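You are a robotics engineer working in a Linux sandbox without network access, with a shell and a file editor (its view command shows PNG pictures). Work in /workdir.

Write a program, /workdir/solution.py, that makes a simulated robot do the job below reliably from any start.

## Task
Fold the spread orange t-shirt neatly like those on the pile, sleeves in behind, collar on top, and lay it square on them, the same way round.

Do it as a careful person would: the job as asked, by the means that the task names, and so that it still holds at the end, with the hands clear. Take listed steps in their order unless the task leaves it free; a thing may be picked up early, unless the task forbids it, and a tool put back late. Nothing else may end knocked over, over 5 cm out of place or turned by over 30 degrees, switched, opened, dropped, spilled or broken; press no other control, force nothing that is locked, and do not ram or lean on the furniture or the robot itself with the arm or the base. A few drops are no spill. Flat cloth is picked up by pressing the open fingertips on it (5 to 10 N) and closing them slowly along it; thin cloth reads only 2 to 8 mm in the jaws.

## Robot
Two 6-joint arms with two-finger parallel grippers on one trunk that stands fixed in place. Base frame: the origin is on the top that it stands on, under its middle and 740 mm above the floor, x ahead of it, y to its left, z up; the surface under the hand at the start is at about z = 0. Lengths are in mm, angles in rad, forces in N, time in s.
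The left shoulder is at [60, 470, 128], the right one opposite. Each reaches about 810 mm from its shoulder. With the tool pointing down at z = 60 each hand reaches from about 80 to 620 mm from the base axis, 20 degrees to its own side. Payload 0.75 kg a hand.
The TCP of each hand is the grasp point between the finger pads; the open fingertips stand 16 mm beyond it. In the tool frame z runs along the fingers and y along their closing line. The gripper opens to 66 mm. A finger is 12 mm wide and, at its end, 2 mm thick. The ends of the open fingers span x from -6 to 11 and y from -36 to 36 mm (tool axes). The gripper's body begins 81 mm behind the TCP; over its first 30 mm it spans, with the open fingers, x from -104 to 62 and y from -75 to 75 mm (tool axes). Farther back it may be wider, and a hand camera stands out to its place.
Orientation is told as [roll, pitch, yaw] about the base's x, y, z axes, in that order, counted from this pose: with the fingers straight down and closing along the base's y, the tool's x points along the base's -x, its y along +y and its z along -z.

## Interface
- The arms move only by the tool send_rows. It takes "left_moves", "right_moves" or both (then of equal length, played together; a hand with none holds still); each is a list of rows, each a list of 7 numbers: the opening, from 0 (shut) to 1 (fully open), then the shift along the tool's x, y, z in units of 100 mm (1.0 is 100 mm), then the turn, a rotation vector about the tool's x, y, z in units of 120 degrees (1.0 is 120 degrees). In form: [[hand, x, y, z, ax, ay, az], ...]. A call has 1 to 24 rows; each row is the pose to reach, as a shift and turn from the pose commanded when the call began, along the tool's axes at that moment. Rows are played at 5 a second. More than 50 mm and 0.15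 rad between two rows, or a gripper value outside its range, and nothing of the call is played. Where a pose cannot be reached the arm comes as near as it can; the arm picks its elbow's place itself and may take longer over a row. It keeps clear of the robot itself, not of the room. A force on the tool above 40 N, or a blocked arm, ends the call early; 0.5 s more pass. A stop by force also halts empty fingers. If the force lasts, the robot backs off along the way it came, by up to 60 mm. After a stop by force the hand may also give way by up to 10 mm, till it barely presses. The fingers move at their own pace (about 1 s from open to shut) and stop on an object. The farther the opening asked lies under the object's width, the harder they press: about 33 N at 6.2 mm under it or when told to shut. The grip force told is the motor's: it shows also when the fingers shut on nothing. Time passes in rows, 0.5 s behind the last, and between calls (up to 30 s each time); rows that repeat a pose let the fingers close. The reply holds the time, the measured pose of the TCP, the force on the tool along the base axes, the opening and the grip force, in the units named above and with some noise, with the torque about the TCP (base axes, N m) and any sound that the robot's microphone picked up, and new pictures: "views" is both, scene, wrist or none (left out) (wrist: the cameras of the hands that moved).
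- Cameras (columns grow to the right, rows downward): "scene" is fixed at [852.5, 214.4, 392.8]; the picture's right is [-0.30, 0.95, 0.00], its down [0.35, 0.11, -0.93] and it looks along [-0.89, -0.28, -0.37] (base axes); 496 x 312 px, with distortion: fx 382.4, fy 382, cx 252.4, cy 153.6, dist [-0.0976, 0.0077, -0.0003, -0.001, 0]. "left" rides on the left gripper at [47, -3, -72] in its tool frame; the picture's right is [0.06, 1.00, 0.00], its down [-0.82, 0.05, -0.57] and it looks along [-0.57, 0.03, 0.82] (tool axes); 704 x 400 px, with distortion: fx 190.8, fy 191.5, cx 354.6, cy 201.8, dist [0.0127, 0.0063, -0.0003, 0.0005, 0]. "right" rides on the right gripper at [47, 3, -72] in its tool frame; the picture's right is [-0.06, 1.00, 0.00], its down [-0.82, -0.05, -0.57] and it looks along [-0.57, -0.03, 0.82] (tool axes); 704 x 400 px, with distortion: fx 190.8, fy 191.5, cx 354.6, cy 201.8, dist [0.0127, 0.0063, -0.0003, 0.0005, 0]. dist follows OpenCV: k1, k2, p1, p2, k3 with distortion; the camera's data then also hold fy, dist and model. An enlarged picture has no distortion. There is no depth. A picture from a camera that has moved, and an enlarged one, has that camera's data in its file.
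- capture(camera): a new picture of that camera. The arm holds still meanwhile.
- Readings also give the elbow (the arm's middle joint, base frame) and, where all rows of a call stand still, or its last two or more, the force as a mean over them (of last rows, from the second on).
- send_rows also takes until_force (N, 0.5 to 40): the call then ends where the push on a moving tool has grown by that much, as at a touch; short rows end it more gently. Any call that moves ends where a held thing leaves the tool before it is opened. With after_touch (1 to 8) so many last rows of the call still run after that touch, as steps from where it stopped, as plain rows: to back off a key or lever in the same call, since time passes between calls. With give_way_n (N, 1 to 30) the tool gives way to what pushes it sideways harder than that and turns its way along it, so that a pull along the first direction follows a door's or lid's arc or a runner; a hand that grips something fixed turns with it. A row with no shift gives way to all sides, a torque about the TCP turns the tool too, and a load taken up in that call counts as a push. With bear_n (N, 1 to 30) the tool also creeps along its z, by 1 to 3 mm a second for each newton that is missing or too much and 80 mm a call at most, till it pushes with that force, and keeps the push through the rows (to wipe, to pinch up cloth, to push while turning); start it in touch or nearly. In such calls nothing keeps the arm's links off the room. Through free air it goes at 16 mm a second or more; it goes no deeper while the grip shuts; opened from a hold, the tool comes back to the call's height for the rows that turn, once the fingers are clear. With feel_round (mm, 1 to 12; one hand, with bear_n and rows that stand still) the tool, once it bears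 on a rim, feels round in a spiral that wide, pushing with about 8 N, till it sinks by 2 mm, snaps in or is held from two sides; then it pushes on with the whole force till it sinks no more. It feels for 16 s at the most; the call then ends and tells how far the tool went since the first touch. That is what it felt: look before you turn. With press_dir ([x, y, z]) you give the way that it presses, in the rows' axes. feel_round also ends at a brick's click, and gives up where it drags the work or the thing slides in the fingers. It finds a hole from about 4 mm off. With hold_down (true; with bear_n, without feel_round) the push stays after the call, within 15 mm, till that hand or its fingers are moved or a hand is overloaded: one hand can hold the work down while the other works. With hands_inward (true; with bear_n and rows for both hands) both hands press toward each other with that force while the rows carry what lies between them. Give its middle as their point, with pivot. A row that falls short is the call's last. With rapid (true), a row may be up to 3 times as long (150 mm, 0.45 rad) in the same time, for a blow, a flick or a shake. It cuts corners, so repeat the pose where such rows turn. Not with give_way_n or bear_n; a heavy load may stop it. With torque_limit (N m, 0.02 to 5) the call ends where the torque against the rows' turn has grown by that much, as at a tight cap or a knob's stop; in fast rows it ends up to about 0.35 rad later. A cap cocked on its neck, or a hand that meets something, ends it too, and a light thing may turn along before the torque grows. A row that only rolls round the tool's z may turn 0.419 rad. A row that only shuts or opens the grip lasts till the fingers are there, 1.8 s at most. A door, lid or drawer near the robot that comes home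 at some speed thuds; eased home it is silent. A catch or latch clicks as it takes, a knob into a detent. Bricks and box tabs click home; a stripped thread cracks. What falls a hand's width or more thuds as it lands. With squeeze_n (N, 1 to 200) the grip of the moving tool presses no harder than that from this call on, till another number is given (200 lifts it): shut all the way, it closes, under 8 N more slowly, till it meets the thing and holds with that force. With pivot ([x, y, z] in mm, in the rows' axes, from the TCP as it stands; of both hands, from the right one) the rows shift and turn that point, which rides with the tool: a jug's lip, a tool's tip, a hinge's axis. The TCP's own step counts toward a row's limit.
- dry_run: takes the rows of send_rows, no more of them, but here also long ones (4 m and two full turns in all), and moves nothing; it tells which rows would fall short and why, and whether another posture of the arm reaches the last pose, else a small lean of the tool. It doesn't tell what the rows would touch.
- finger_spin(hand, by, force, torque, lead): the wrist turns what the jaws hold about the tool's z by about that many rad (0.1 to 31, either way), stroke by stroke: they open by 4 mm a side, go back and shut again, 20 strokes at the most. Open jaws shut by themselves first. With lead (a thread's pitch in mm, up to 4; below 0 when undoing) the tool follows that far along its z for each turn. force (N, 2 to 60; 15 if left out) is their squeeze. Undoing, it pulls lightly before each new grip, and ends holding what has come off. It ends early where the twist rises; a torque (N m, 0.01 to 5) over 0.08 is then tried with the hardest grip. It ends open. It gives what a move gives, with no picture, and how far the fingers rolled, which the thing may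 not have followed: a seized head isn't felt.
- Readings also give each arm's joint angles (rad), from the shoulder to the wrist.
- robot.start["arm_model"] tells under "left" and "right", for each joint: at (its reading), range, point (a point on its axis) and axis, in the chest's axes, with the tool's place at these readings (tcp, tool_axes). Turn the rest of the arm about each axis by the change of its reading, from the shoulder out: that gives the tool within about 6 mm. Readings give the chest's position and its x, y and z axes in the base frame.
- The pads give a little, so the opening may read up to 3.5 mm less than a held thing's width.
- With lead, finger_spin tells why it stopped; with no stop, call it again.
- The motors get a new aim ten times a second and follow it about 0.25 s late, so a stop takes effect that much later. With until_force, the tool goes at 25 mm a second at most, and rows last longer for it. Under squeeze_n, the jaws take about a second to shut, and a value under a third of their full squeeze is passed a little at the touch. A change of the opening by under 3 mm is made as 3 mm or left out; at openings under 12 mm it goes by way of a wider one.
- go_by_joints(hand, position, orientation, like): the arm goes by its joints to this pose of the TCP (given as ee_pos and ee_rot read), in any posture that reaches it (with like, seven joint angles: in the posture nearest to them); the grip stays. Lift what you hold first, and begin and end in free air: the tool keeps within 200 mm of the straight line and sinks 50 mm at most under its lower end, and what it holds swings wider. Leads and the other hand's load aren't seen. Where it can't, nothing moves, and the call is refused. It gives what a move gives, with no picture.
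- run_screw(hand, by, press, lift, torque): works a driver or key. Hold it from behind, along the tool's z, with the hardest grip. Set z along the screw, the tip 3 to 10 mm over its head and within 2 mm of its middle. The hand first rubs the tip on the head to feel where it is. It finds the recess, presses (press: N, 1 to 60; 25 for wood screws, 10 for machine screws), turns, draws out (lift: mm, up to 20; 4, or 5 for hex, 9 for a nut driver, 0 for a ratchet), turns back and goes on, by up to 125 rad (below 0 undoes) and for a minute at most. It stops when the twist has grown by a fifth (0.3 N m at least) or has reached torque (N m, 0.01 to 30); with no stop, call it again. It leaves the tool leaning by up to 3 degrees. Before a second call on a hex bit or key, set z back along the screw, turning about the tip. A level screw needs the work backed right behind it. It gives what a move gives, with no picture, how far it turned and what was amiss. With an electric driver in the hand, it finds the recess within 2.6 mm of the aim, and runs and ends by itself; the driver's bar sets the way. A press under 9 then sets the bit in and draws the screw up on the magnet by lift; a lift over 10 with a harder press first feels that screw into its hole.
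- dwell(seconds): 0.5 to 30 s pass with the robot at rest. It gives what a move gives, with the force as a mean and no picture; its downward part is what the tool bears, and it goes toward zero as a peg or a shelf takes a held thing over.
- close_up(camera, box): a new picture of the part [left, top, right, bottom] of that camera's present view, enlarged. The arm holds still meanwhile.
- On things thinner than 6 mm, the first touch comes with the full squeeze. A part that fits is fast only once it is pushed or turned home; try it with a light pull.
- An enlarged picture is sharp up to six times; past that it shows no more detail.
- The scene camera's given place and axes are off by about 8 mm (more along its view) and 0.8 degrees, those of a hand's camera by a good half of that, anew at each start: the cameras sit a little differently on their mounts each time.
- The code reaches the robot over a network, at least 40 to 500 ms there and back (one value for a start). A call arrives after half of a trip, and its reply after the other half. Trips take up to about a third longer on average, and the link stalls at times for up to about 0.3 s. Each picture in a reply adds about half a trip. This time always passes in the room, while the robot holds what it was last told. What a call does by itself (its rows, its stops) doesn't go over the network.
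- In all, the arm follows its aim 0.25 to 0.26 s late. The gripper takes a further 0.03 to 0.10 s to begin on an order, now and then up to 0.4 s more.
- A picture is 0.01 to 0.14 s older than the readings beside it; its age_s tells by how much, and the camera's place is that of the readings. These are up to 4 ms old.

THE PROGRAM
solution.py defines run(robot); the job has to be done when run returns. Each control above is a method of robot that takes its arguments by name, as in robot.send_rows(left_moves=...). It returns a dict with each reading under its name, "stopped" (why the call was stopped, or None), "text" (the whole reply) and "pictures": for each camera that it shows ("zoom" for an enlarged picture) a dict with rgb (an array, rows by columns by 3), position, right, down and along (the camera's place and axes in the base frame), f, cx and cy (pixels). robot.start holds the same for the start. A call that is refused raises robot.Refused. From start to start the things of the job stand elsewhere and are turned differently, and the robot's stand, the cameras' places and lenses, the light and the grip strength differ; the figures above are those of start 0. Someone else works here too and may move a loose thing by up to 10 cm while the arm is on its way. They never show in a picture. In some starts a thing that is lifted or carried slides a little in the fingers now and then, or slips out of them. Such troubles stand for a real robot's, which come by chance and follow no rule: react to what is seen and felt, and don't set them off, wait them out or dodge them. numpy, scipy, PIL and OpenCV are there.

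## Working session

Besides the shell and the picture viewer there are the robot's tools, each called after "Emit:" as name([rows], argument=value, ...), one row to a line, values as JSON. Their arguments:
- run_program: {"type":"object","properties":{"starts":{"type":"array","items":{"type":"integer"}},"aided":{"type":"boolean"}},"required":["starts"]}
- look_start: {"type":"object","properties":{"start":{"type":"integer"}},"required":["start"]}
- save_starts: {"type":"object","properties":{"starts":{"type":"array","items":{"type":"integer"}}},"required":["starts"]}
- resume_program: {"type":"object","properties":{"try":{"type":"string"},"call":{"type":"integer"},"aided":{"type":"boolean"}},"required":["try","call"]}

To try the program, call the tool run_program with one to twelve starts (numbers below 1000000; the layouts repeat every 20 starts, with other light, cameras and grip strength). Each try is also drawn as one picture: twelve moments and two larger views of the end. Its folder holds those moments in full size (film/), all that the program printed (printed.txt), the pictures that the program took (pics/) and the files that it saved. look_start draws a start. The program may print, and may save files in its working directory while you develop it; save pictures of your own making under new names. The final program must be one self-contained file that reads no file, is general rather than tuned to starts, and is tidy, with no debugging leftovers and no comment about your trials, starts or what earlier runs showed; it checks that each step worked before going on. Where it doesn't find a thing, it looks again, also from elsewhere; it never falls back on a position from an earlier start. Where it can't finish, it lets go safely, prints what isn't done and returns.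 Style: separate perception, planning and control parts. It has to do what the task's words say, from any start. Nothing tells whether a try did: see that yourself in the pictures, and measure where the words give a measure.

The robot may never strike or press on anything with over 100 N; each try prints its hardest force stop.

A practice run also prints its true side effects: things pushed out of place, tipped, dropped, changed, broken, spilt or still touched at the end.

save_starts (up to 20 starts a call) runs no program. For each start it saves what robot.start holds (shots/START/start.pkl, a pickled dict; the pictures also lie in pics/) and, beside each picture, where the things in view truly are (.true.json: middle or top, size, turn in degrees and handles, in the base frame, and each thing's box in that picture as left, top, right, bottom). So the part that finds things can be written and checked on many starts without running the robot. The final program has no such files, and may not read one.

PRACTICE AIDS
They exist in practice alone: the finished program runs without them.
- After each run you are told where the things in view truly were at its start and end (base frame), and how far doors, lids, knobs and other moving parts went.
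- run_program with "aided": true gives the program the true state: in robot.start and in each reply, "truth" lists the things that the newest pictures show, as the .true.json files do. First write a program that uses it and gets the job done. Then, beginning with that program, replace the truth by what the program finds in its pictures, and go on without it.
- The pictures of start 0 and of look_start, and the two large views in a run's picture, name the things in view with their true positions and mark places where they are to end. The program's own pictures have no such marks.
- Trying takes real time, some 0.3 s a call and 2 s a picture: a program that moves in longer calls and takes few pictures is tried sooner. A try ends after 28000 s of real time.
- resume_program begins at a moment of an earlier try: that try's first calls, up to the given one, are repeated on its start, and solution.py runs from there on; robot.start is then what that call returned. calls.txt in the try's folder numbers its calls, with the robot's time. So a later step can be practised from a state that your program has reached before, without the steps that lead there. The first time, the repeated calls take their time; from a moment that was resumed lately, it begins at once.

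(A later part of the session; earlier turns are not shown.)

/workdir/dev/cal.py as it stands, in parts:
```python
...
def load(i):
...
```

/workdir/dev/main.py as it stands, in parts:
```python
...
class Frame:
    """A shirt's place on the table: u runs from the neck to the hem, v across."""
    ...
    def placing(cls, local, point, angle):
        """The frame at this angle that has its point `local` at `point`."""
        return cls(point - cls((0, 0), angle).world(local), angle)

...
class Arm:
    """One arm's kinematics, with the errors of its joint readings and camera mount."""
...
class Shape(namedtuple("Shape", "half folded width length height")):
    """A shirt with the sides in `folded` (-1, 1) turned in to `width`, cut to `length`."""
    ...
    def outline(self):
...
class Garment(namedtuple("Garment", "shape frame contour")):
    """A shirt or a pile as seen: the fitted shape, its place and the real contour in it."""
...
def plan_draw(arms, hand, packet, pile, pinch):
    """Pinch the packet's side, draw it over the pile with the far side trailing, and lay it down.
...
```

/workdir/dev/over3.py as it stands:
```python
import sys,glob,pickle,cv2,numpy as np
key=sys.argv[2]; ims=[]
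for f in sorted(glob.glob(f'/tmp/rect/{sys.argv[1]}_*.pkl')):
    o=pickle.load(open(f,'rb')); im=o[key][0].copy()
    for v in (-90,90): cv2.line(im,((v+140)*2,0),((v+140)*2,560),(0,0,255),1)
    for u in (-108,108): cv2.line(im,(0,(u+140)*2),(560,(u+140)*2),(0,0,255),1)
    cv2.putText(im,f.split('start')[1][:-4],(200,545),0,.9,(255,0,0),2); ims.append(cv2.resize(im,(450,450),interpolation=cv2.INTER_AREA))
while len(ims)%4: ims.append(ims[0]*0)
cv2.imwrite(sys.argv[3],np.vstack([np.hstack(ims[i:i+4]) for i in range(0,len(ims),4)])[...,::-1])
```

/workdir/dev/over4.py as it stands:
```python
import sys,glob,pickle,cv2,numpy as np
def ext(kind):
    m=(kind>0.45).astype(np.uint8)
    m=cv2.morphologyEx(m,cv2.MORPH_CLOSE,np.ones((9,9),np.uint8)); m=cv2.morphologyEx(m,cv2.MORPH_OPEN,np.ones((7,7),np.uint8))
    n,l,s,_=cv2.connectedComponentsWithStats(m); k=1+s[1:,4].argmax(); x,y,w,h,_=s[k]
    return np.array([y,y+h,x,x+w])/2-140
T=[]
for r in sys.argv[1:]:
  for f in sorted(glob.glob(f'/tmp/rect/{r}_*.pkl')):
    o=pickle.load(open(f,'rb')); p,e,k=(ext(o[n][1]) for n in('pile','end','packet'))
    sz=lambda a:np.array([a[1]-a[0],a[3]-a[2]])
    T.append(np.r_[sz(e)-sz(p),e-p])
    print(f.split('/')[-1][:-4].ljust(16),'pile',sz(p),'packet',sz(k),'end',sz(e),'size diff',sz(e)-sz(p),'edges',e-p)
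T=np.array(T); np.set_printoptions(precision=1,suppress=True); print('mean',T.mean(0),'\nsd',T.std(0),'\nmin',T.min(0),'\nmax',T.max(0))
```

```bash
cd /workdir/dev; for f in $(grep -l "DROP.*lay_on_pile" ../runs/*/log.txt); do echo "$f $(sed -n '/^DROP/,$p' $f | grep '^measure' | sed -E 's/.*misfit ([0-9.]+).*/\1/' | tr '\n' ' ') $(grep -c Trouble $f)"; done
python3 - <<'EOF'
import sys,pickle,numpy as np,importlib
for name in('main_091','main'):
    m=importlib.import_module(name); out=[]
    for st in (0,6,18):
        s=pickle.load(open(f'/workdir/shots/{st}/start.pkl','rb')); arms={h:m.Arm(s['arm_model'][h],np.array(s['chest position'])) for h in m.SIDE}
        T=[]; lt=m.least_tilt
        def least(*a,lt=lt):
            try: r=lt(*a)
            except m.Trouble: r=9.
            T.append(round(float(r),2)); return r
        m.least_tilt=least
        sh=m.Shape(m.HALF_SHIRT,(-1,1),180,216,32)
        G=lambda c,a:m.Garment(sh,m.Frame.placing(sh.middle,np.array(c,float),a),sh.outline())
        for c in((437,-297),(437,-347),(520,-297),(340,-297),(437,-447),(437,-197),(340,-400)):
            p=G(c,.02); m.plan_draw(arms,'right',G(p.centre+[0,244],.02),p,m.PACKET_PINCH)
        m.least_tilt=lt; out.append(T)
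    print(name,out)
EOF
python3 replay.py 091_start731204 | tail -3; cp main.py ../solution.py; cp main.py main_102.py
```

```text
../runs/046_start10/log.txt  0
../runs/046_start11/log.txt  0
../runs/046_start9/log.txt 15.1 9.3 21.1 21.9  0
../runs/047_start10/log.txt 16.3 20.1 27.2 26.4 23.7 131.5 128.6 127.2 126.9  2
../runs/047_start11/log.txt 16.2 14.5  0
../runs/048_start10/log.txt 13.8 17.8 16.1  0
../runs/048_start11/log.txt 25.0 18.3 15.7  0
../runs/048_start5/log.txt 19.9 20.3 120.9 123.9 126.1 126.0  2
../runs/048_start6/log.txt 17.0 119.1 129.4 128.4 128.0  2
../runs/048_start7/log.txt 16.1 13.9 13.5  0
../runs/048_start8/log.txt 17.1 21.8 112.6 114.7 113.3 112.7  2
../runs/049_start5/log.txt 17.0 18.6 9.8 28.0 34.7 38.8 43.3  2
../runs/049_start6/log.txt 17.2 17.3  0
../runs/049_start9/log.txt 15.5 23.5 19.1  0
../runs/050_start0/log.txt 20.0 26.3 13.3 12.2 45.6 45.6  2
../runs/050_start12/log.txt 15.4 17.5 12.9 11.0 17.7 14.2  0
../runs/050_start13/log.txt 24.1 20.5 23.5  0
../runs/050_start6/log.txt 14.5 23.6 21.7  0
main_091 [[0.0, 0.0, 0.0, 0.0, 0.0, 0.0, 0.0], [0.0, 0.0, 0.0, 0.0, 0.0, 0.0, 0.0], [0.0, 0.0, 0.0, 0.0, 0.0, 0.0, 0.0]]
main [[0.0, 0.0, 0.0, 0.0, 0.0, 0.0, 0.0], [0.0, 0.0, 0.0, 0.0, 0.0, 0.0, 0.0], [0.0, 0.0, 0.0, 0.0, 0.0, 0.0, 0.0]]
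measure ['089_right', '090_right'] c [ 437.7 -297.7] a 1.3 WLH [184.3 210.2  52.4] misfit 11.3
== patting it flat 65
measure ['111_right', '113_right'] c [ 438.1 -297. ] a 1.9 WLH [183.8 210.9  52.4] misfit 12.7
```

Emit:
run_program(starts=[642418,153760,264981,376102,487323,598544,609765,710986,822107,933328,144549,255770])

```text
start 642418: the program ran to its end; ended at 290 s after 95 calls; force stops 0; side effects: none; picture: runs/102_start642418/film.png
truly, at the start (base frame, mm): orange t-shirt middle [374.0, 144.0, 2.0], its own corners (two of the hem, then the upper outer ends) [[609.0, 306.0, 2.0], [602.0, -27.0, 2.0], [254.0, -106.0, 3.0], [264.0, 399.0, 3.0]], the middle of its top edge [171.0, 148.0, 2.0], 100% lying open; folded orange t-shirt middle [437.0, -297.0, 31.0], turned 91.0 degrees; folded orange t-shirt middle [439.0, -300.0, 10.0], turned 89.0 degrees
truly, at the end (base frame, mm): orange t-shirt middle [450.0, -303.0, 54.0], its own corners (two of the hem, then the upper outer ends) [[347.0, -322.0, 61.0], [342.0, -282.0, 58.0], [441.0, -335.0, 54.0], [436.0, -248.0, 50.0]], the middle of its top edge [350.0, -307.0, 60.0], 25% lying open; folded orange t-shirt middle [437.0, -297.0, 31.0], turned 91.0 degrees; folded orange t-shirt middle [439.0, -300.0, 10.0], turned 89.0 degrees
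The shirt lies folded on the pile.

start 153760: the program ran to its end; ended at 213 s after 85 calls; force stops 0; side effects: none; picture: runs/102_start153760/film.png
truly, at the start (base frame, mm): orange t-shirt middle [374.0, 69.0, 2.0], its own corners (two of the hem, then the upper outer ends) [[608.0, 232.0, 2.0], [603.0, -101.0, 2.0], [255.0, -181.0, 3.0], [263.0, 323.0, 3.0]], the middle of its top edge [171.0, 72.0, 2.0], 100% lying open; folded orange t-shirt middle [437.0, -347.0, 31.0], turned 91.0 degrees; folded orange t-shirt middle [439.0, -350.0, 10.0], turned 89.0 degrees
truly, at the end (base frame, mm): orange t-shirt middle [447.0, -346.0, 53.0], its own corners (two of the hem, then the upper outer ends) [[341.0, -368.0, 52.0], [343.0, -319.0, 52.0], [434.0, -384.0, 55.0], [457.0, -329.0, 47.0]], the middle of its top edge [344.0, -349.0, 50.0], 27% lying open; folded orange t-shirt middle [437.0, -347.0, 31.0], turned 91.0 degrees; folded orange t-shirt middle [439.0, -350.0, 10.0], turned 89.0 degrees
The shirt lies folded on the pile.

start 264981: the program ran to its end; ended at 232 s after 85 calls; force stops 0; side effects: none; picture: runs/102_start264981/film.png
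truly, at the start (base frame, mm): orange t-shirt middle [364.0, 116.0, 2.0], its own corners (two of the hem, then the upper outer ends) [[574.0, 309.0, 2.0], [613.0, -22.0, 2.0], [280.0, -147.0, 3.0], [220.0, 354.0, 3.0]], the middle of its top edge [163.0, 93.0, 2.0], 100% lying open; folded orange t-shirt middle [437.0, -297.0, 31.0], turned 91.0 degrees; folded orange t-shirt middle [439.0, -300.0, 10.0], turned 89.0 degrees
truly, at the end (base frame, mm): orange t-shirt middle [447.0, -296.0, 53.0], its own corners (two of the hem, then the upper outer ends) [[345.0, -329.0, 51.0], [335.0, -259.0, 54.0], [438.0, -322.0, 53.0], [448.0, -279.0, 46.0]], the middle of its top edge [345.0, -293.0, 58.0], 27% lying open; folded orange t-shirt middle [437.0, -297.0, 31.0], turned 91.0 degrees; folded orange t-shirt middle [439.0, -300.0, 10.0], turned 89.0 degrees
The shirt lies folded on the pile.

start 376102: the program ran to its end; ended at 259 s after 85 calls; force stops 0; side effects: none; picture: runs/102_start376102/film.png
truly, at the start (base frame, mm): orange t-shirt middle [356.0, 129.0, 2.0], its own corners (two of the hem, then the upper outer ends) [[594.0, 286.0, 2.0], [580.0, -47.0, 2.0], [231.0, -118.0, 3.0], [252.0, 386.0, 3.0]], the middle of its top edge [153.0, 138.0, 2.0], 100% lying open; folded orange t-shirt middle [437.0, -297.0, 31.0], turned 91.0 degrees; folded orange t-shirt middle [439.0, -300.0, 10.0], turned 89.0 degrees
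truly, at the end (base frame, mm): orange t-shirt middle [443.0, -300.0, 54.0], its own corners (two of the hem, then the upper outer ends) [[341.0, -331.0, 51.0], [343.0, -280.0, 53.0], [426.0, -329.0, 57.0], [456.0, -298.0, 47.0]], the middle of its top edge [336.0, -302.0, 52.0], 26% lying open; folded orange t-shirt middle [437.0, -298.0, 31.0], turned 91.0 degrees; folded orange t-shirt middle [439.0, -300.0, 10.0], turned 89.0 degrees
The shirt lies folded on the pile.

start 487323: the program ran to its end; ended at 235 s after 85 calls; force stops 0; side effects: none; picture: runs/102_start487323/film.png
truly, at the start (base frame, mm): orange t-shirt middle [341.0, 117.0, 2.0], its own corners (two of the hem, then the upper outer ends) [[577.0, 278.0, 2.0], [568.0, -55.0, 2.0], [219.0, -132.0, 3.0], [233.0, 372.0, 3.0]], the middle of its top edge [138.0, 122.0, 2.0], 100% lying open; folded orange t-shirt middle [437.0, -297.0, 31.0], turned 91.0 degrees; folded orange t-shirt middle [439.0, -300.0, 10.0], turned 89.0 degrees
truly, at the end (base frame, mm): orange t-shirt middle [446.0, -301.0, 53.0], its own corners (two of the hem, then the upper outer ends) [[341.0, -333.0, 52.0], [336.0, -284.0, 57.0], [436.0, -331.0, 55.0], [436.0, -254.0, 50.0]], the middle of its top edge [344.0, -309.0, 53.0], 25% lying open; folded orange t-shirt middle [437.0, -297.0, 31.0], turned 91.0 degrees; folded orange t-shirt middle [439.0, -300.0, 10.0], turned 89.0 degrees
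The shirt lies folded on the pile.

start 598544: the program ran to its end; ended at 227 s after 85 calls; force stops 0; side effects: none; picture: runs/102_start598544/film.png
truly, at the start (base frame, mm): orange t-shirt middle [351.0, 167.0, 2.0], its own corners (two of the hem, then the upper outer ends) [[605.0, 296.0, 2.0], [554.0, -33.0, 2.0], [198.0, -65.0, 3.0], [277.0, 434.0, 3.0]], the middle of its top edge [151.0, 198.0, 2.0], 100% lying open; folded orange t-shirt middle [437.0, -297.0, 31.0], turned 91.0 degrees; folded orange t-shirt middle [439.0, -300.0, 10.0], turned 89.0 degrees
truly, at the end (base frame, mm): orange t-shirt middle [447.0, -296.0, 54.0], its own corners (two of the hem, then the upper outer ends) [[341.0, -323.0, 51.0], [338.0, -278.0, 57.0], [436.0, -330.0, 54.0], [457.0, -287.0, 46.0]], the middle of its top edge [345.0, -296.0, 57.0], 26% lying open; folded orange t-shirt middle [437.0, -298.0, 31.0], turned 91.0 degrees; folded orange t-shirt middle [439.0, -300.0, 10.0], turned 89.0 degrees
The shirt lies folded on the pile.

start 609765: the program ran to its end; ended at 249 s after 86 calls; force stops 0; side effects: none; picture: runs/102_start609765/film.png
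truly, at the start (base frame, mm): orange t-shirt middle [352.0, 139.0, 2.0], its own corners (two of the hem, then the upper outer ends) [[577.0, 314.0, 2.0], [590.0, -18.0, 2.0], [247.0, -118.0, 3.0], [227.0, 386.0, 3.0]], the middle of its top edge [149.0, 131.0, 2.0], 100% lying open; folded orange t-shirt middle [437.0, -297.0, 31.0], turned 91.0 degrees; folded orange t-shirt middle [439.0, -300.0, 10.0], turned 89.0 degrees
truly, at the end (base frame, mm): orange t-shirt middle [448.0, -298.0, 54.0], its own corners (two of the hem, then the upper outer ends) [[345.0, -324.0, 55.0], [345.0, -279.0, 53.0], [436.0, -334.0, 54.0], [469.0, -296.0, 47.0]], the middle of its top edge [342.0, -295.0, 54.0], 26% lying open; folded orange t-shirt middle [437.0, -298.0, 31.0], turned 91.0 degrees; folded orange t-shirt middle [439.0, -300.0, 10.0], turned 89.0 degrees
The shirt lies folded on the pile.

start 710986: the program ran to its end; ended at 217 s after 84 calls; force stops 0; side effects: none; picture: runs/102_start710986/film.png
truly, at the start (base frame, mm): orange t-shirt middle [390.0, 55.0, 2.0], its own corners (two of the hem, then the upper outer ends) [[623.0, 219.0, 2.0], [619.0, -114.0, 2.0], [272.0, -196.0, 3.0], [278.0, 309.0, 3.0]], the middle of its top edge [187.0, 58.0, 2.0], 100% lying open; folded orange t-shirt middle [437.0, -347.0, 31.0], turned 91.0 degrees; folded orange t-shirt middle [439.0, -350.0, 10.0], turned 89.0 degrees
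truly, at the end (base frame, mm): orange t-shirt middle [444.0, -347.0, 53.0], its own corners (two of the hem, then the upper outer ends) [[342.0, -382.0, 46.0], [338.0, -332.0, 54.0], [432.0, -380.0, 54.0], [428.0, -313.0, 50.0]], the middle of its top edge [339.0, -353.0, 53.0], 26% lying open; folded orange t-shirt middle [437.0, -348.0, 31.0], turned 91.0 degrees; folded orange t-shirt middle [439.0, -350.0, 10.0], turned 89.0 degrees
The shirt lies folded on the pile.

start 822107: the program ran to its end; ended at 220 s after 86 calls; force stops 0; side effects: none; picture: runs/102_start822107/film.png
truly, at the start (base frame, mm): orange t-shirt middle [333.0, 154.0, 2.0], its own corners (two of the hem, then the upper outer ends) [[542.0, 348.0, 2.0], [583.0, 17.0, 2.0], [250.0, -110.0, 3.0], [188.0, 391.0, 3.0]], the middle of its top edge [132.0, 130.0, 2.0], 100% lying open; folded orange t-shirt middle [437.0, -297.0, 31.0], turned 91.0 degrees; folded orange t-shirt middle [439.0, -300.0, 10.0], turned 89.0 degrees
truly, at the end (base frame, mm): orange t-shirt middle [444.0, -299.0, 54.0], its own corners (two of the hem, then the upper outer ends) [[347.0, -322.0, 45.0], [335.0, -281.0, 50.0], [430.0, -350.0, 55.0], [425.0, -251.0, 50.0]], the middle of its top edge [340.0, -303.0, 51.0], 26% lying open; folded orange t-shirt middle [437.0, -297.0, 31.0], turned 91.0 degrees
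The shirt lies folded on the pile.

start 933328: the program ran to its end; ended at 232 s after 91 calls; force stops 0; side effects: none; picture: runs/102_start933328/film.png
truly, at the start (base frame, mm): orange t-shirt middle [385.0, 120.0, 2.0], its own corners (two of the hem, then the upper outer ends) [[611.0, 294.0, 2.0], [622.0, -39.0, 2.0], [278.0, -136.0, 3.0], [262.0, 368.0, 3.0]], the middle of its top edge [182.0, 113.0, 2.0], 100% lying open; folded orange t-shirt middle [437.0, -297.0, 31.0], turned 91.0 degrees; folded orange t-shirt middle [439.0, -300.0, 10.0], turned 89.0 degrees
truly, at the end (base frame, mm): orange t-shirt middle [448.0, -303.0, 55.0], its own corners (two of the hem, then the upper outer ends) [[343.0, -322.0, 49.0], [335.0, -281.0, 58.0], [447.0, -326.0, 55.0], [448.0, -259.0, 50.0]], the middle of its top edge [347.0, -306.0, 56.0], 25% lying open; folded orange t-shirt middle [437.0, -297.0, 31.0], turned 91.0 degrees; folded orange t-shirt middle [439.0, -300.0, 10.0], turned 89.0 degrees
The shirt lies folded on the pile.

start 144549: the program ran to its end; ended at 213 s after 86 calls; force stops 0; side effects: none; picture: runs/102_start144549/film.png
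truly, at the start (base frame, mm): orange t-shirt middle [331.0, 111.0, 2.0], its own corners (two of the hem, then the upper outer ends) [[539.0, 306.0, 2.0], [582.0, -24.0, 2.0], [250.0, -154.0, 3.0], [185.0, 347.0, 3.0]], the middle of its top edge [130.0, 85.0, 2.0], 100% lying open; folded orange t-shirt middle [437.0, -297.0, 31.0], turned 91.0 degrees; folded orange t-shirt middle [439.0, -300.0, 10.0], turned 89.0 degrees
truly, at the end (base frame, mm): orange t-shirt middle [444.0, -297.0, 54.0], its own corners (two of the hem, then the upper outer ends) [[342.0, -319.0, 55.0], [338.0, -277.0, 53.0], [428.0, -327.0, 54.0], [436.0, -281.0, 49.0]], the middle of its top edge [341.0, -299.0, 57.0], 25% lying open; folded orange t-shirt middle [437.0, -298.0, 31.0], turned 92.0 degrees; folded orange t-shirt middle [439.0, -300.0, 10.0], turned 89.0 degrees
The shirt lies folded on the pile.

start 255770: the program ran to its end; ended at 233 s after 85 calls; force stops 0; side effects: none; picture: runs/102_start255770/film.png
truly, at the start (base frame, mm): orange t-shirt middle [332.0, 112.0, 2.0], its own corners (two of the hem, then the upper outer ends) [[581.0, 251.0, 2.0], [543.0, -80.0, 2.0], [189.0, -126.0, 3.0], [246.0, 375.0, 3.0]], the middle of its top edge [130.0, 135.0, 2.0], 100% lying open; folded orange t-shirt middle [437.0, -297.0, 31.0], turned 91.0 degrees; folded orange t-shirt middle [439.0, -300.0, 10.0], turned 89.0 degrees
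truly, at the end (base frame, mm): orange t-shirt middle [447.0, -301.0, 54.0], its own corners (two of the hem, then the upper outer ends) [[345.0, -324.0, 45.0], [338.0, -284.0, 57.0], [438.0, -330.0, 58.0], [423.0, -252.0, 50.0]], the middle of its top edge [346.0, -303.0, 56.0], 25% lying open; folded orange t-shirt middle [437.0, -298.0, 31.0], turned 91.0 degrees; folded orange t-shirt middle [439.0, -300.0, 10.0], turned 89.0 degrees
The shirt lies folded on the pile.
```

Emit:
save_starts(starts=[153760,264981,376102,487323,598544,609765,710986,822107,933328,144549,255770])

```text
shots/153760: start.pkl, pics/000_scene.true.json, pics/000_right.true.json, pics/000_left.true.json
shots/264981: start.pkl, pics/000_scene.true.json, pics/000_right.true.json, pics/000_left.true.json
shots/376102: start.pkl, pics/000_scene.true.json, pics/000_right.true.json, pics/000_left.true.json
shots/487323: start.pkl, pics/000_scene.true.json, pics/000_right.true.json, pics/000_left.true.json
shots/598544: start.pkl, pics/000_scene.true.json, pics/000_right.true.json, pics/000_left.true.json
shots/609765: start.pkl, pics/000_scene.true.json, pics/000_right.true.json, pics/000_left.true.json
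shots/710986: start.pkl, pics/000_scene.true.json, pics/000_right.true.json, pics/000_left.true.json
shots/822107: start.pkl, pics/000_scene.true.json, pics/000_right.true.json, pics/000_left.true.json
shots/933328: start.pkl, pics/000_scene.true.json, pics/000_right.true.json, pics/000_left.true.json
shots/144549: start.pkl, pics/000_scene.true.json, pics/000_right.true.json, pics/000_left.true.json
shots/255770: start.pkl, pics/000_scene.true.json, pics/000_right.true.json, pics/000_left.true.json
```

```bash
cd /workdir/dev; ls ../runs | grep -E '^102_' | OMP_NUM_THREADS=1 xargs -P 2 -n 1 python3 over2.py; python3 over4.py 102; python3 over3.py 102 end /tmp/b.png
```

```text
102_start144549  pile [213.  190.5] packet [212.  190.5] end [209.5 197. ] size diff [-3.5  6.5] edges [ 1.5 -2.  -3.5  3. ]
102_start153760  pile [217.5 184. ] packet [218.5 193. ] end [222.5 197. ] size diff [ 5. 13.] edges [ 0.5  5.5 -4.   9. ]
102_start255770  pile [200.  181.5] packet [212.5 186. ] end [198.5 183.5] size diff [-1.5  2. ] edges [ 1.5  0.  -3.5 -1.5]
102_start264981  pile [211.  182.5] packet [207.5 190. ] end [211.5 195. ] size diff [ 0.5 12.5] edges [ 0.5  1.  -2.5 10. ]
102_start376102  pile [213. 181.] packet [212.5 187.5] end [215.5 186.5] size diff [2.5 5.5] edges [-2.   0.5 -4.5  1. ]
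102_start487323  pile [208.5 180. ] packet [211.5 180.5] end [205.  178.5] size diff [-3.5 -1.5] edges [ 1.  -2.5 -3.  -4.5]
102_start598544  pile [213.  182.5] packet [218.5 191. ] end [213.  187.5] size diff [0. 5.] edges [ 2.5  2.5 -1.   4. ]
102_start609765  pile [217. 184.] packet [213.  182.5] end [218.5 177. ] size diff [ 1.5 -7. ] edges [ 2.5  4.   3.  -4. ]
102_start642418  pile [204. 183.] packet [216.5 185.5] end [206. 186.] size diff [2. 3.] edges [ 1.5  3.5 -7.  -4. ]
102_start710986  pile [206.5 181.5] packet [207.  188.5] end [215.5 189. ] size diff [9.  7.5] edges [-5.   4.  -1.5  6. ]
102_start822107  pile [215.5 181.5] packet [217.5 186.5] end [216.5 183. ] size diff [1.  1.5] edges [-1.   0.  -3.5 -2. ]
102_start933328  pile [212.5 185.5] packet [217.5 186. ] end [216. 192.] size diff [3.5 6.5] edges [  1.5   5.  -10.5  -4. ]
mean [ 1.4  4.5  0.4  1.8 -3.5  1.1] 
sd [3.4 5.3 2.1 2.6 3.1 5. ] 
min [ -3.5  -7.   -5.   -2.5 -10.5  -4.5] 
max [ 9.  13.   2.5  5.5  3.  10. ]
```

View /tmp/b.png

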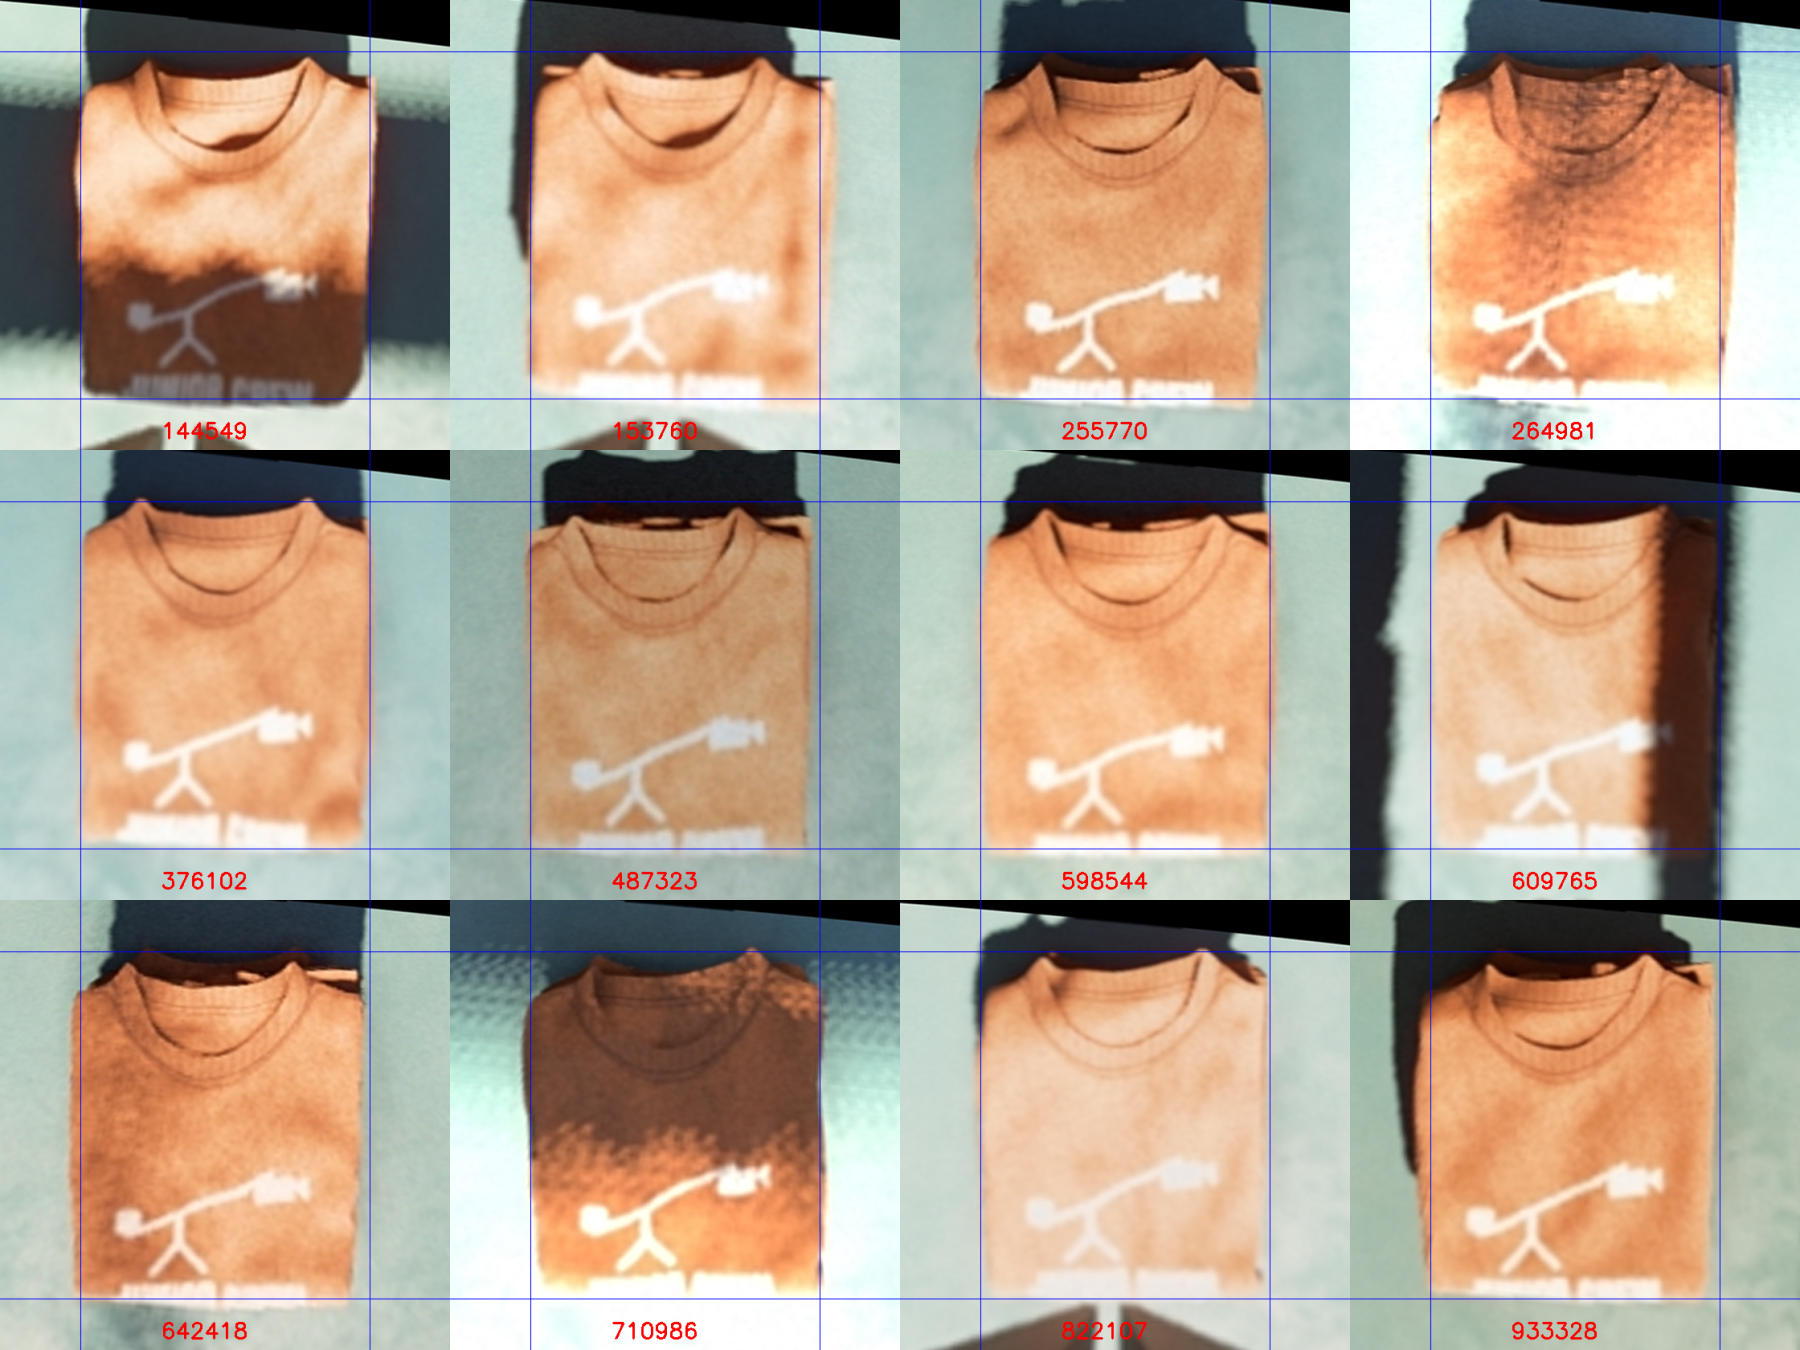

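Emit:
run_program(starts=[366991,478112,589333,690554,701775,812996,924117,135338,246559,357764,468989,579218])

```text
start 366991: the program ran to its end; ended at 272 s after 91 calls; force stops 0; side effects: none; picture: runs/104_start366991/film.png
truly, at the start (base frame, mm): orange t-shirt middle [345.0, 103.0, 2.0], its own corners (two of the hem, then the upper outer ends) [[572.0, 276.0, 2.0], [581.0, -57.0, 2.0], [237.0, -153.0, 3.0], [223.0, 352.0, 3.0]], the middle of its top edge [142.0, 97.0, 2.0], 100% lying open; folded orange t-shirt middle [437.0, -297.0, 31.0], turned 91.0 degrees; folded orange t-shirt middle [439.0, -300.0, 10.0], turned 89.0 degrees
truly, at the end (base frame, mm): orange t-shirt middle [445.0, -297.0, 54.0], its own corners (two of the hem, then the upper outer ends) [[342.0, -320.0, 55.0], [338.0, -266.0, 56.0], [428.0, -337.0, 54.0], [457.0, -265.0, 50.0]], the middle of its top edge [340.0, -299.0, 56.0], 26% lying open
The shirt lies folded on the pile.

start 478112: the program ran to its end; ended at 233 s after 85 calls; force stops 0; side effects: none; picture: runs/104_start478112/film.png
truly, at the start (base frame, mm): orange t-shirt middle [365.0, 117.0, 2.0], its own corners (two of the hem, then the upper outer ends) [[605.0, 271.0, 2.0], [587.0, -61.0, 2.0], [237.0, -129.0, 3.0], [263.0, 375.0, 3.0]], the middle of its top edge [162.0, 128.0, 2.0], 100% lying open; folded orange t-shirt middle [437.0, -297.0, 31.0], turned 91.0 degrees; folded orange t-shirt middle [439.0, -300.0, 10.0], turned 89.0 degrees
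truly, at the end (base frame, mm): orange t-shirt middle [445.0, -300.0, 53.0], its own corners (two of the hem, then the upper outer ends) [[340.0, -328.0, 56.0], [338.0, -278.0, 53.0], [430.0, -333.0, 54.0], [460.0, -298.0, 46.0]], the middle of its top edge [344.0, -307.0, 57.0], 26% lying open; folded orange t-shirt middle [437.0, -297.0, 31.0], turned 91.0 degrees
The shirt lies folded on the pile.

start 589333: the program ran to its end; ended at 249 s after 90 calls; force stops 0; side effects: none; picture: runs/104_start589333/film.png
truly, at the start (base frame, mm): orange t-shirt middle [332.0, 110.0, 2.0], its own corners (two of the hem, then the upper outer ends) [[551.0, 292.0, 2.0], [575.0, -40.0, 2.0], [235.0, -150.0, 3.0], [199.0, 353.0, 3.0]], the middle of its top edge [130.0, 95.0, 2.0], 100% lying open; folded orange t-shirt middle [437.0, -297.0, 31.0], turned 91.0 degrees; folded orange t-shirt middle [439.0, -300.0, 10.0], turned 89.0 degrees
truly, at the end (base frame, mm): orange t-shirt middle [442.0, -301.0, 54.0], its own corners (two of the hem, then the upper outer ends) [[343.0, -318.0, 50.0], [342.0, -276.0, 56.0], [425.0, -341.0, 54.0], [461.0, -299.0, 47.0]], the middle of its top edge [337.0, -299.0, 53.0], 25% lying open; folded orange t-shirt middle [437.0, -297.0, 31.0], turned 91.0 degrees; folded orange t-shirt middle [439.0, -300.0, 10.0], turned 89.0 degrees
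The shirt lies folded on the pile.

start 690554: the program ran to its end; ended at 226 s after 84 calls; force stops 0; side effects: none; picture: runs/104_start690554/film.png
truly, at the start (base frame, mm): orange t-shirt middle [367.0, 160.0, 2.0], its own corners (two of the hem, then the upper outer ends) [[615.0, 300.0, 2.0], [579.0, -31.0, 2.0], [225.0, -79.0, 3.0], [281.0, 423.0, 3.0]], the middle of its top edge [165.0, 182.0, 2.0], 100% lying open; folded orange t-shirt middle [437.0, -297.0, 31.0], turned 91.0 degrees; folded orange t-shirt middle [439.0, -300.0, 10.0], turned 89.0 degrees
truly, at the end (base frame, mm): orange t-shirt middle [445.0, -300.0, 54.0], its own corners (two of the hem, then the upper outer ends) [[343.0, -322.0, 54.0], [342.0, -287.0, 58.0], [441.0, -329.0, 54.0], [465.0, -293.0, 47.0]], the middle of its top edge [340.0, -305.0, 57.0], 25% lying open; folded orange t-shirt middle [437.0, -297.0, 31.0], turned 91.0 degrees
The shirt lies folded on the pile.

start 701775: the program ran to its end; ended at 232 s after 86 calls; force stops 0; side effects: none; picture: runs/104_start701775/film.png
truly, at the start (base frame, mm): orange t-shirt middle [353.0, 155.0, 2.0], its own corners (two of the hem, then the upper outer ends) [[564.0, 347.0, 2.0], [602.0, 17.0, 2.0], [268.0, -109.0, 3.0], [210.0, 393.0, 3.0]], the middle of its top edge [151.0, 132.0, 2.0], 100% lying open; folded orange t-shirt middle [437.0, -297.0, 31.0], turned 91.0 degrees; folded orange t-shirt middle [439.0, -300.0, 10.0], turned 89.0 degrees
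truly, at the end (base frame, mm): orange t-shirt middle [447.0, -302.0, 54.0], its own corners (two of the hem, then the upper outer ends) [[345.0, -323.0, 54.0], [341.0, -285.0, 58.0], [430.0, -326.0, 57.0], [456.0, -292.0, 46.0]], the middle of its top edge [344.0, -304.0, 54.0], 25% lying open; folded orange t-shirt middle [437.0, -297.0, 31.0], turned 91.0 degrees; folded orange t-shirt middle [439.0, -300.0, 10.0], turned 89.0 degrees
The shirt lies folded on the pile.

start 812996: the program ran to its end; ended at 213 s after 85 calls; force stops 0; side effects: none; picture: runs/104_start812996/film.png
truly, at the start (base frame, mm): orange t-shirt middle [352.0, 106.0, 2.0], its own corners (two of the hem, then the upper outer ends) [[584.0, 272.0, 2.0], [583.0, -61.0, 2.0], [237.0, -146.0, 3.0], [237.0, 359.0, 3.0]], the middle of its top edge [149.0, 106.0, 2.0], 100% lying open; folded orange t-shirt middle [437.0, -297.0, 31.0], turned 91.0 degrees; folded orange t-shirt middle [439.0, -300.0, 10.0], turned 89.0 degrees
truly, at the end (base frame, mm): orange t-shirt middle [448.0, -295.0, 54.0], its own corners (two of the hem, then the upper outer ends) [[342.0, -330.0, 48.0], [330.0, -270.0, 56.0], [439.0, -325.0, 56.0], [502.0, -285.0, 47.0]], the middle of its top edge [347.0, -313.0, 59.0], 26% lying open; folded orange t-shirt middle [437.0, -297.0, 31.0], turned 91.0 degrees; folded orange t-shirt middle [439.0, -300.0, 10.0], turned 89.0 degrees
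The shirt lies folded on the pile.

start 924117: the program ran to its end; ended at 223 s after 85 calls; force stops 0; side effects: none; picture: runs/104_start924117/film.png
truly, at the start (base frame, mm): orange t-shirt middle [362.0, 118.0, 2.0], its own corners (two of the hem, then the upper outer ends) [[609.0, 259.0, 2.0], [575.0, -72.0, 2.0], [222.0, -122.0, 3.0], [274.0, 380.0, 3.0]], the middle of its top edge [160.0, 138.0, 2.0], 100% lying open; folded orange t-shirt middle [437.0, -297.0, 31.0], turned 91.0 degrees; folded orange t-shirt middle [439.0, -300.0, 10.0], turned 89.0 degrees
truly, at the end (base frame, mm): orange t-shirt middle [449.0, -295.0, 54.0], its own corners (two of the hem, then the upper outer ends) [[341.0, -315.0, 56.0], [345.0, -279.0, 64.0], [427.0, -319.0, 54.0], [463.0, -284.0, 49.0]], the middle of its top edge [348.0, -296.0, 61.0], 25% lying open; folded orange t-shirt middle [437.0, -297.0, 31.0], turned 91.0 degrees; folded orange t-shirt middle [439.0, -300.0, 10.0], turned 89.0 degrees
The shirt lies folded on the pile.

start 135338: the program ran to its end; ended at 217 s after 86 calls; force stops 0; side effects: none; picture: runs/104_start135338/film.png
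truly, at the start (base frame, mm): orange t-shirt middle [374.0, 144.0, 2.0], its own corners (two of the hem, then the upper outer ends) [[609.0, 306.0, 2.0], [602.0, -27.0, 2.0], [254.0, -106.0, 3.0], [264.0, 399.0, 3.0]], the middle of its top edge [171.0, 148.0, 2.0], 100% lying open; folded orange t-shirt middle [437.0, -297.0, 31.0], turned 91.0 degrees; folded orange t-shirt middle [439.0, -300.0, 10.0], turned 89.0 degrees
truly, at the end (base frame, mm): orange t-shirt middle [449.0, -303.0, 53.0], its own corners (two of the hem, then the upper outer ends) [[348.0, -325.0, 60.0], [332.0, -270.0, 53.0], [444.0, -331.0, 56.0], [457.0, -297.0, 46.0]], the middle of its top edge [352.0, -306.0, 56.0], 26% lying open; folded orange t-shirt middle [437.0, -297.0, 31.0], turned 91.0 degrees; folded orange t-shirt middle [439.0, -300.0, 10.0], turned 89.0 degrees
The shirt lies folded on the pile.

start 246559: the program ran to its end; ended at 217 s after 86 calls; force stops 0; side effects: none; picture: runs/104_start246559/film.png
truly, at the start (base frame, mm): orange t-shirt middle [363.0, 143.0, 2.0], its own corners (two of the hem, then the upper outer ends) [[578.0, 331.0, 2.0], [609.0, -1.0, 2.0], [272.0, -118.0, 3.0], [225.0, 384.0, 3.0]], the middle of its top edge [161.0, 125.0, 2.0], 100% lying open; folded orange t-shirt middle [437.0, -297.0, 31.0], turned 91.0 degrees; folded orange t-shirt middle [439.0, -300.0, 10.0], turned 89.0 degrees
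truly, at the end (base frame, mm): orange t-shirt middle [445.0, -299.0, 54.0], its own corners (two of the hem, then the upper outer ends) [[342.0, -332.0, 54.0], [339.0, -287.0, 58.0], [436.0, -327.0, 54.0], [475.0, -298.0, 47.0]], the middle of its top edge [340.0, -299.0, 59.0], 25% lying open; folded orange t-shirt middle [437.0, -297.0, 31.0], turned 91.0 degrees
The shirt lies folded on the pile.

start 357764: the program ran to its end; ended at 218 s after 85 calls; force stops 0; side effects: none; picture: runs/104_start357764/film.png
truly, at the start (base frame, mm): orange t-shirt middle [351.0, 167.0, 2.0], its own corners (two of the hem, then the upper outer ends) [[605.0, 296.0, 2.0], [554.0, -33.0, 2.0], [198.0, -65.0, 3.0], [277.0, 434.0, 3.0]], the middle of its top edge [151.0, 198.0, 2.0], 100% lying open; folded orange t-shirt middle [437.0, -297.0, 31.0], turned 91.0 degrees; folded orange t-shirt middle [439.0, -300.0, 10.0], turned 89.0 degrees
truly, at the end (base frame, mm): orange t-shirt middle [447.0, -298.0, 53.0], its own corners (two of the hem, then the upper outer ends) [[344.0, -323.0, 52.0], [337.0, -260.0, 52.0], [432.0, -327.0, 54.0], [415.0, -247.0, 52.0]], the middle of its top edge [346.0, -304.0, 54.0], 26% lying open; folded orange t-shirt middle [437.0, -298.0, 31.0], turned 91.0 degrees; folded orange t-shirt middle [439.0, -300.0, 10.0], turned 89.0 degrees
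The shirt lies folded on the pile.

start 468989: the program ran to its end; ended at 217 s after 86 calls; force stops 0; side effects: none; picture: runs/104_start468989/film.png
truly, at the start (base frame, mm): orange t-shirt middle [331.0, 111.0, 2.0], its own corners (two of the hem, then the upper outer ends) [[539.0, 306.0, 2.0], [582.0, -24.0, 2.0], [250.0, -154.0, 3.0], [185.0, 347.0, 3.0]], the middle of its top edge [130.0, 85.0, 2.0], 100% lying open; folded orange t-shirt middle [437.0, -297.0, 31.0], turned 91.0 degrees; folded orange t-shirt middle [439.0, -300.0, 10.0], turned 89.0 degrees
truly, at the end (base frame, mm): orange t-shirt middle [444.0, -298.0, 54.0], its own corners (two of the hem, then the upper outer ends) [[349.0, -321.0, 44.0], [339.0, -293.0, 63.0], [427.0, -328.0, 58.0], [471.0, -316.0, 51.0]], the middle of its top edge [346.0, -304.0, 54.0], 25% lying open; folded orange t-shirt middle [437.0, -299.0, 31.0], turned 91.0 degrees; folded orange t-shirt middle [439.0, -300.0, 10.0], turned 89.0 degrees
The shirt lies folded on the pile.

start 579218: the program ran to its end; ended at 215 s after 86 calls; force stops 0; side effects: none; picture: runs/104_start579218/film.png
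truly, at the start (base frame, mm): orange t-shirt middle [374.0, 144.0, 2.0], its own corners (two of the hem, then the upper outer ends) [[609.0, 306.0, 2.0], [602.0, -27.0, 2.0], [254.0, -106.0, 3.0], [264.0, 399.0, 3.0]], the middle of its top edge [171.0, 148.0, 2.0], 100% lying open; folded orange t-shirt middle [437.0, -297.0, 31.0], turned 91.0 degrees; folded orange t-shirt middle [439.0, -300.0, 10.0], turned 89.0 degrees
truly, at the end (base frame, mm): orange t-shirt middle [447.0, -300.0, 53.0], its own corners (two of the hem, then the upper outer ends) [[340.0, -337.0, 55.0], [343.0, -267.0, 51.0], [433.0, -329.0, 57.0], [455.0, -278.0, 46.0]], the middle of its top edge [346.0, -309.0, 59.0], 27% lying open; folded orange t-shirt middle [437.0, -297.0, 31.0], turned 91.0 degrees; folded orange t-shirt middle [439.0, -300.0, 10.0], turned 89.0 degrees
The shirt lies folded on the pile.
```

Emit:
save_starts(starts=[366991,478112,589333,690554,701775,812996,924117,135338,246559,357764,468989,579218])

```text
shots/366991: start.pkl, pics/000_scene.true.json, pics/000_right.true.json, pics/000_left.true.json
shots/478112: start.pkl, pics/000_scene.true.json, pics/000_right.true.json, pics/000_left.true.json
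shots/589333: start.pkl, pics/000_scene.true.json, pics/000_right.true.json, pics/000_left.true.json
shots/690554: start.pkl, pics/000_scene.true.json, pics/000_right.true.json, pics/000_left.true.json
shots/701775: start.pkl, pics/000_scene.true.json, pics/000_right.true.json, pics/000_left.true.json
shots/812996: start.pkl, pics/000_scene.true.json, pics/000_right.true.json, pics/000_left.true.json
shots/924117: start.pkl, pics/000_scene.true.json, pics/000_right.true.json, pics/000_left.true.json
shots/135338: start.pkl, pics/000_scene.true.json, pics/000_right.true.json, pics/000_left.true.json
shots/246559: start.pkl, pics/000_scene.true.json, pics/000_right.true.json, pics/000_left.true.json
shots/357764: start.pkl, pics/000_scene.true.json, pics/000_right.true.json, pics/000_left.true.json
shots/468989: start.pkl, pics/000_scene.true.json, pics/000_right.true.json, pics/000_left.true.json
shots/579218: start.pkl, pics/000_scene.true.json, pics/000_right.true.json, pics/000_left.true.json
```

```bash
cd /workdir/dev; ls ../runs | grep -E '^104_' | OMP_NUM_THREADS=1 xargs -P 2 -n 1 python3 over2.py; python3 over4.py 104; python3 over3.py 104 end /tmp/b.png; cd ..; cmp solution.py runs/104_start579218/solution.py && cmp solution.py runs/102_start642418/solution.py && echo "solution.py is the tested file"; grep -nE "open\(|imwrite|imread|pickle|truth|np\.load|TODO|debug" solution.py; grep -c "^def run" solution.py; grep -n "print(" solution.py
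```

```text
104_start135338  pile [209.5 183. ] packet [216.5 187. ] end [217.  183.5] size diff [7.5 0.5] edges [-1.5  6.  -5.5 -5. ]
104_start246559  pile [209.  180.5] packet [213. 186.] end [211. 182.] size diff [2.  1.5] edges [-0.5  1.5 -2.5 -1. ]
104_start357764  pile [212.5 180.5] packet [212. 186.] end [217.5 194. ] size diff [ 5.  13.5] edges [ 1.5  6.5 -7.   6.5]
104_start366991  pile [210.  183.5] packet [214.  184.5] end [214.  185.5] size diff [4. 2.] edges [0. 4. 1. 3.]
104_start468989  pile [214.  182.5] packet [215.  180.5] end [213.  183.5] size diff [-1.  1.] edges [-2.5 -3.5 -1.5 -0.5]
104_start478112  pile [213.  181.5] packet [219.  187.5] end [214.5 188. ] size diff [1.5 6.5] edges [ 0.5  2.  -4.5  2. ]
104_start579218  pile [202.  183.5] packet [212.5 185. ] end [203.5 198.5] size diff [ 1.5 15. ] edges [ 1.5  3.  -7.5  7.5]
104_start589333  pile [211.5 184.5] packet [220. 186.] end [212.  191.5] size diff [0.5 7. ] edges [-2.  -1.5 -7.   0. ]
104_start690554  pile [213.5 182.5] packet [217.  182.5] end [216.5 181. ] size diff [ 3.  -1.5] edges [-1.5  1.5 -1.5 -3. ]
104_start701775  pile [206.5 182. ] packet [214.5 180.5] end [211. 180.] size diff [ 4.5 -2. ] edges [ 1.5  6.  -2.5 -4.5]
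104_start812996  pile [208.5 182. ] packet [216. 188.] end [213.5 194. ] size diff [ 5. 12.] edges [-1.5  3.5 -3.   9. ]
104_start924117  pile [208. 182.] packet [215.5 183. ] end [206.  180.5] size diff [-2.  -1.5] edges [2.  0.  3.  1.5]
mean [ 2.6  4.5 -0.2  2.4 -3.2  1.3] 
sd [2.6 5.9 1.5 2.9 3.1 4.4] 
min [-2.  -2.  -2.5 -3.5 -7.5 -5. ] 
max [ 7.5 15.   2.   6.5  3.   9. ]
solution.py is the tested file
1
1118:            print(f"Stopped: {trouble}. Not done: {', '.join(name for _, name in STEPS[done:])}.")
1120:    print("The shirt lies folded on the pile.")
```

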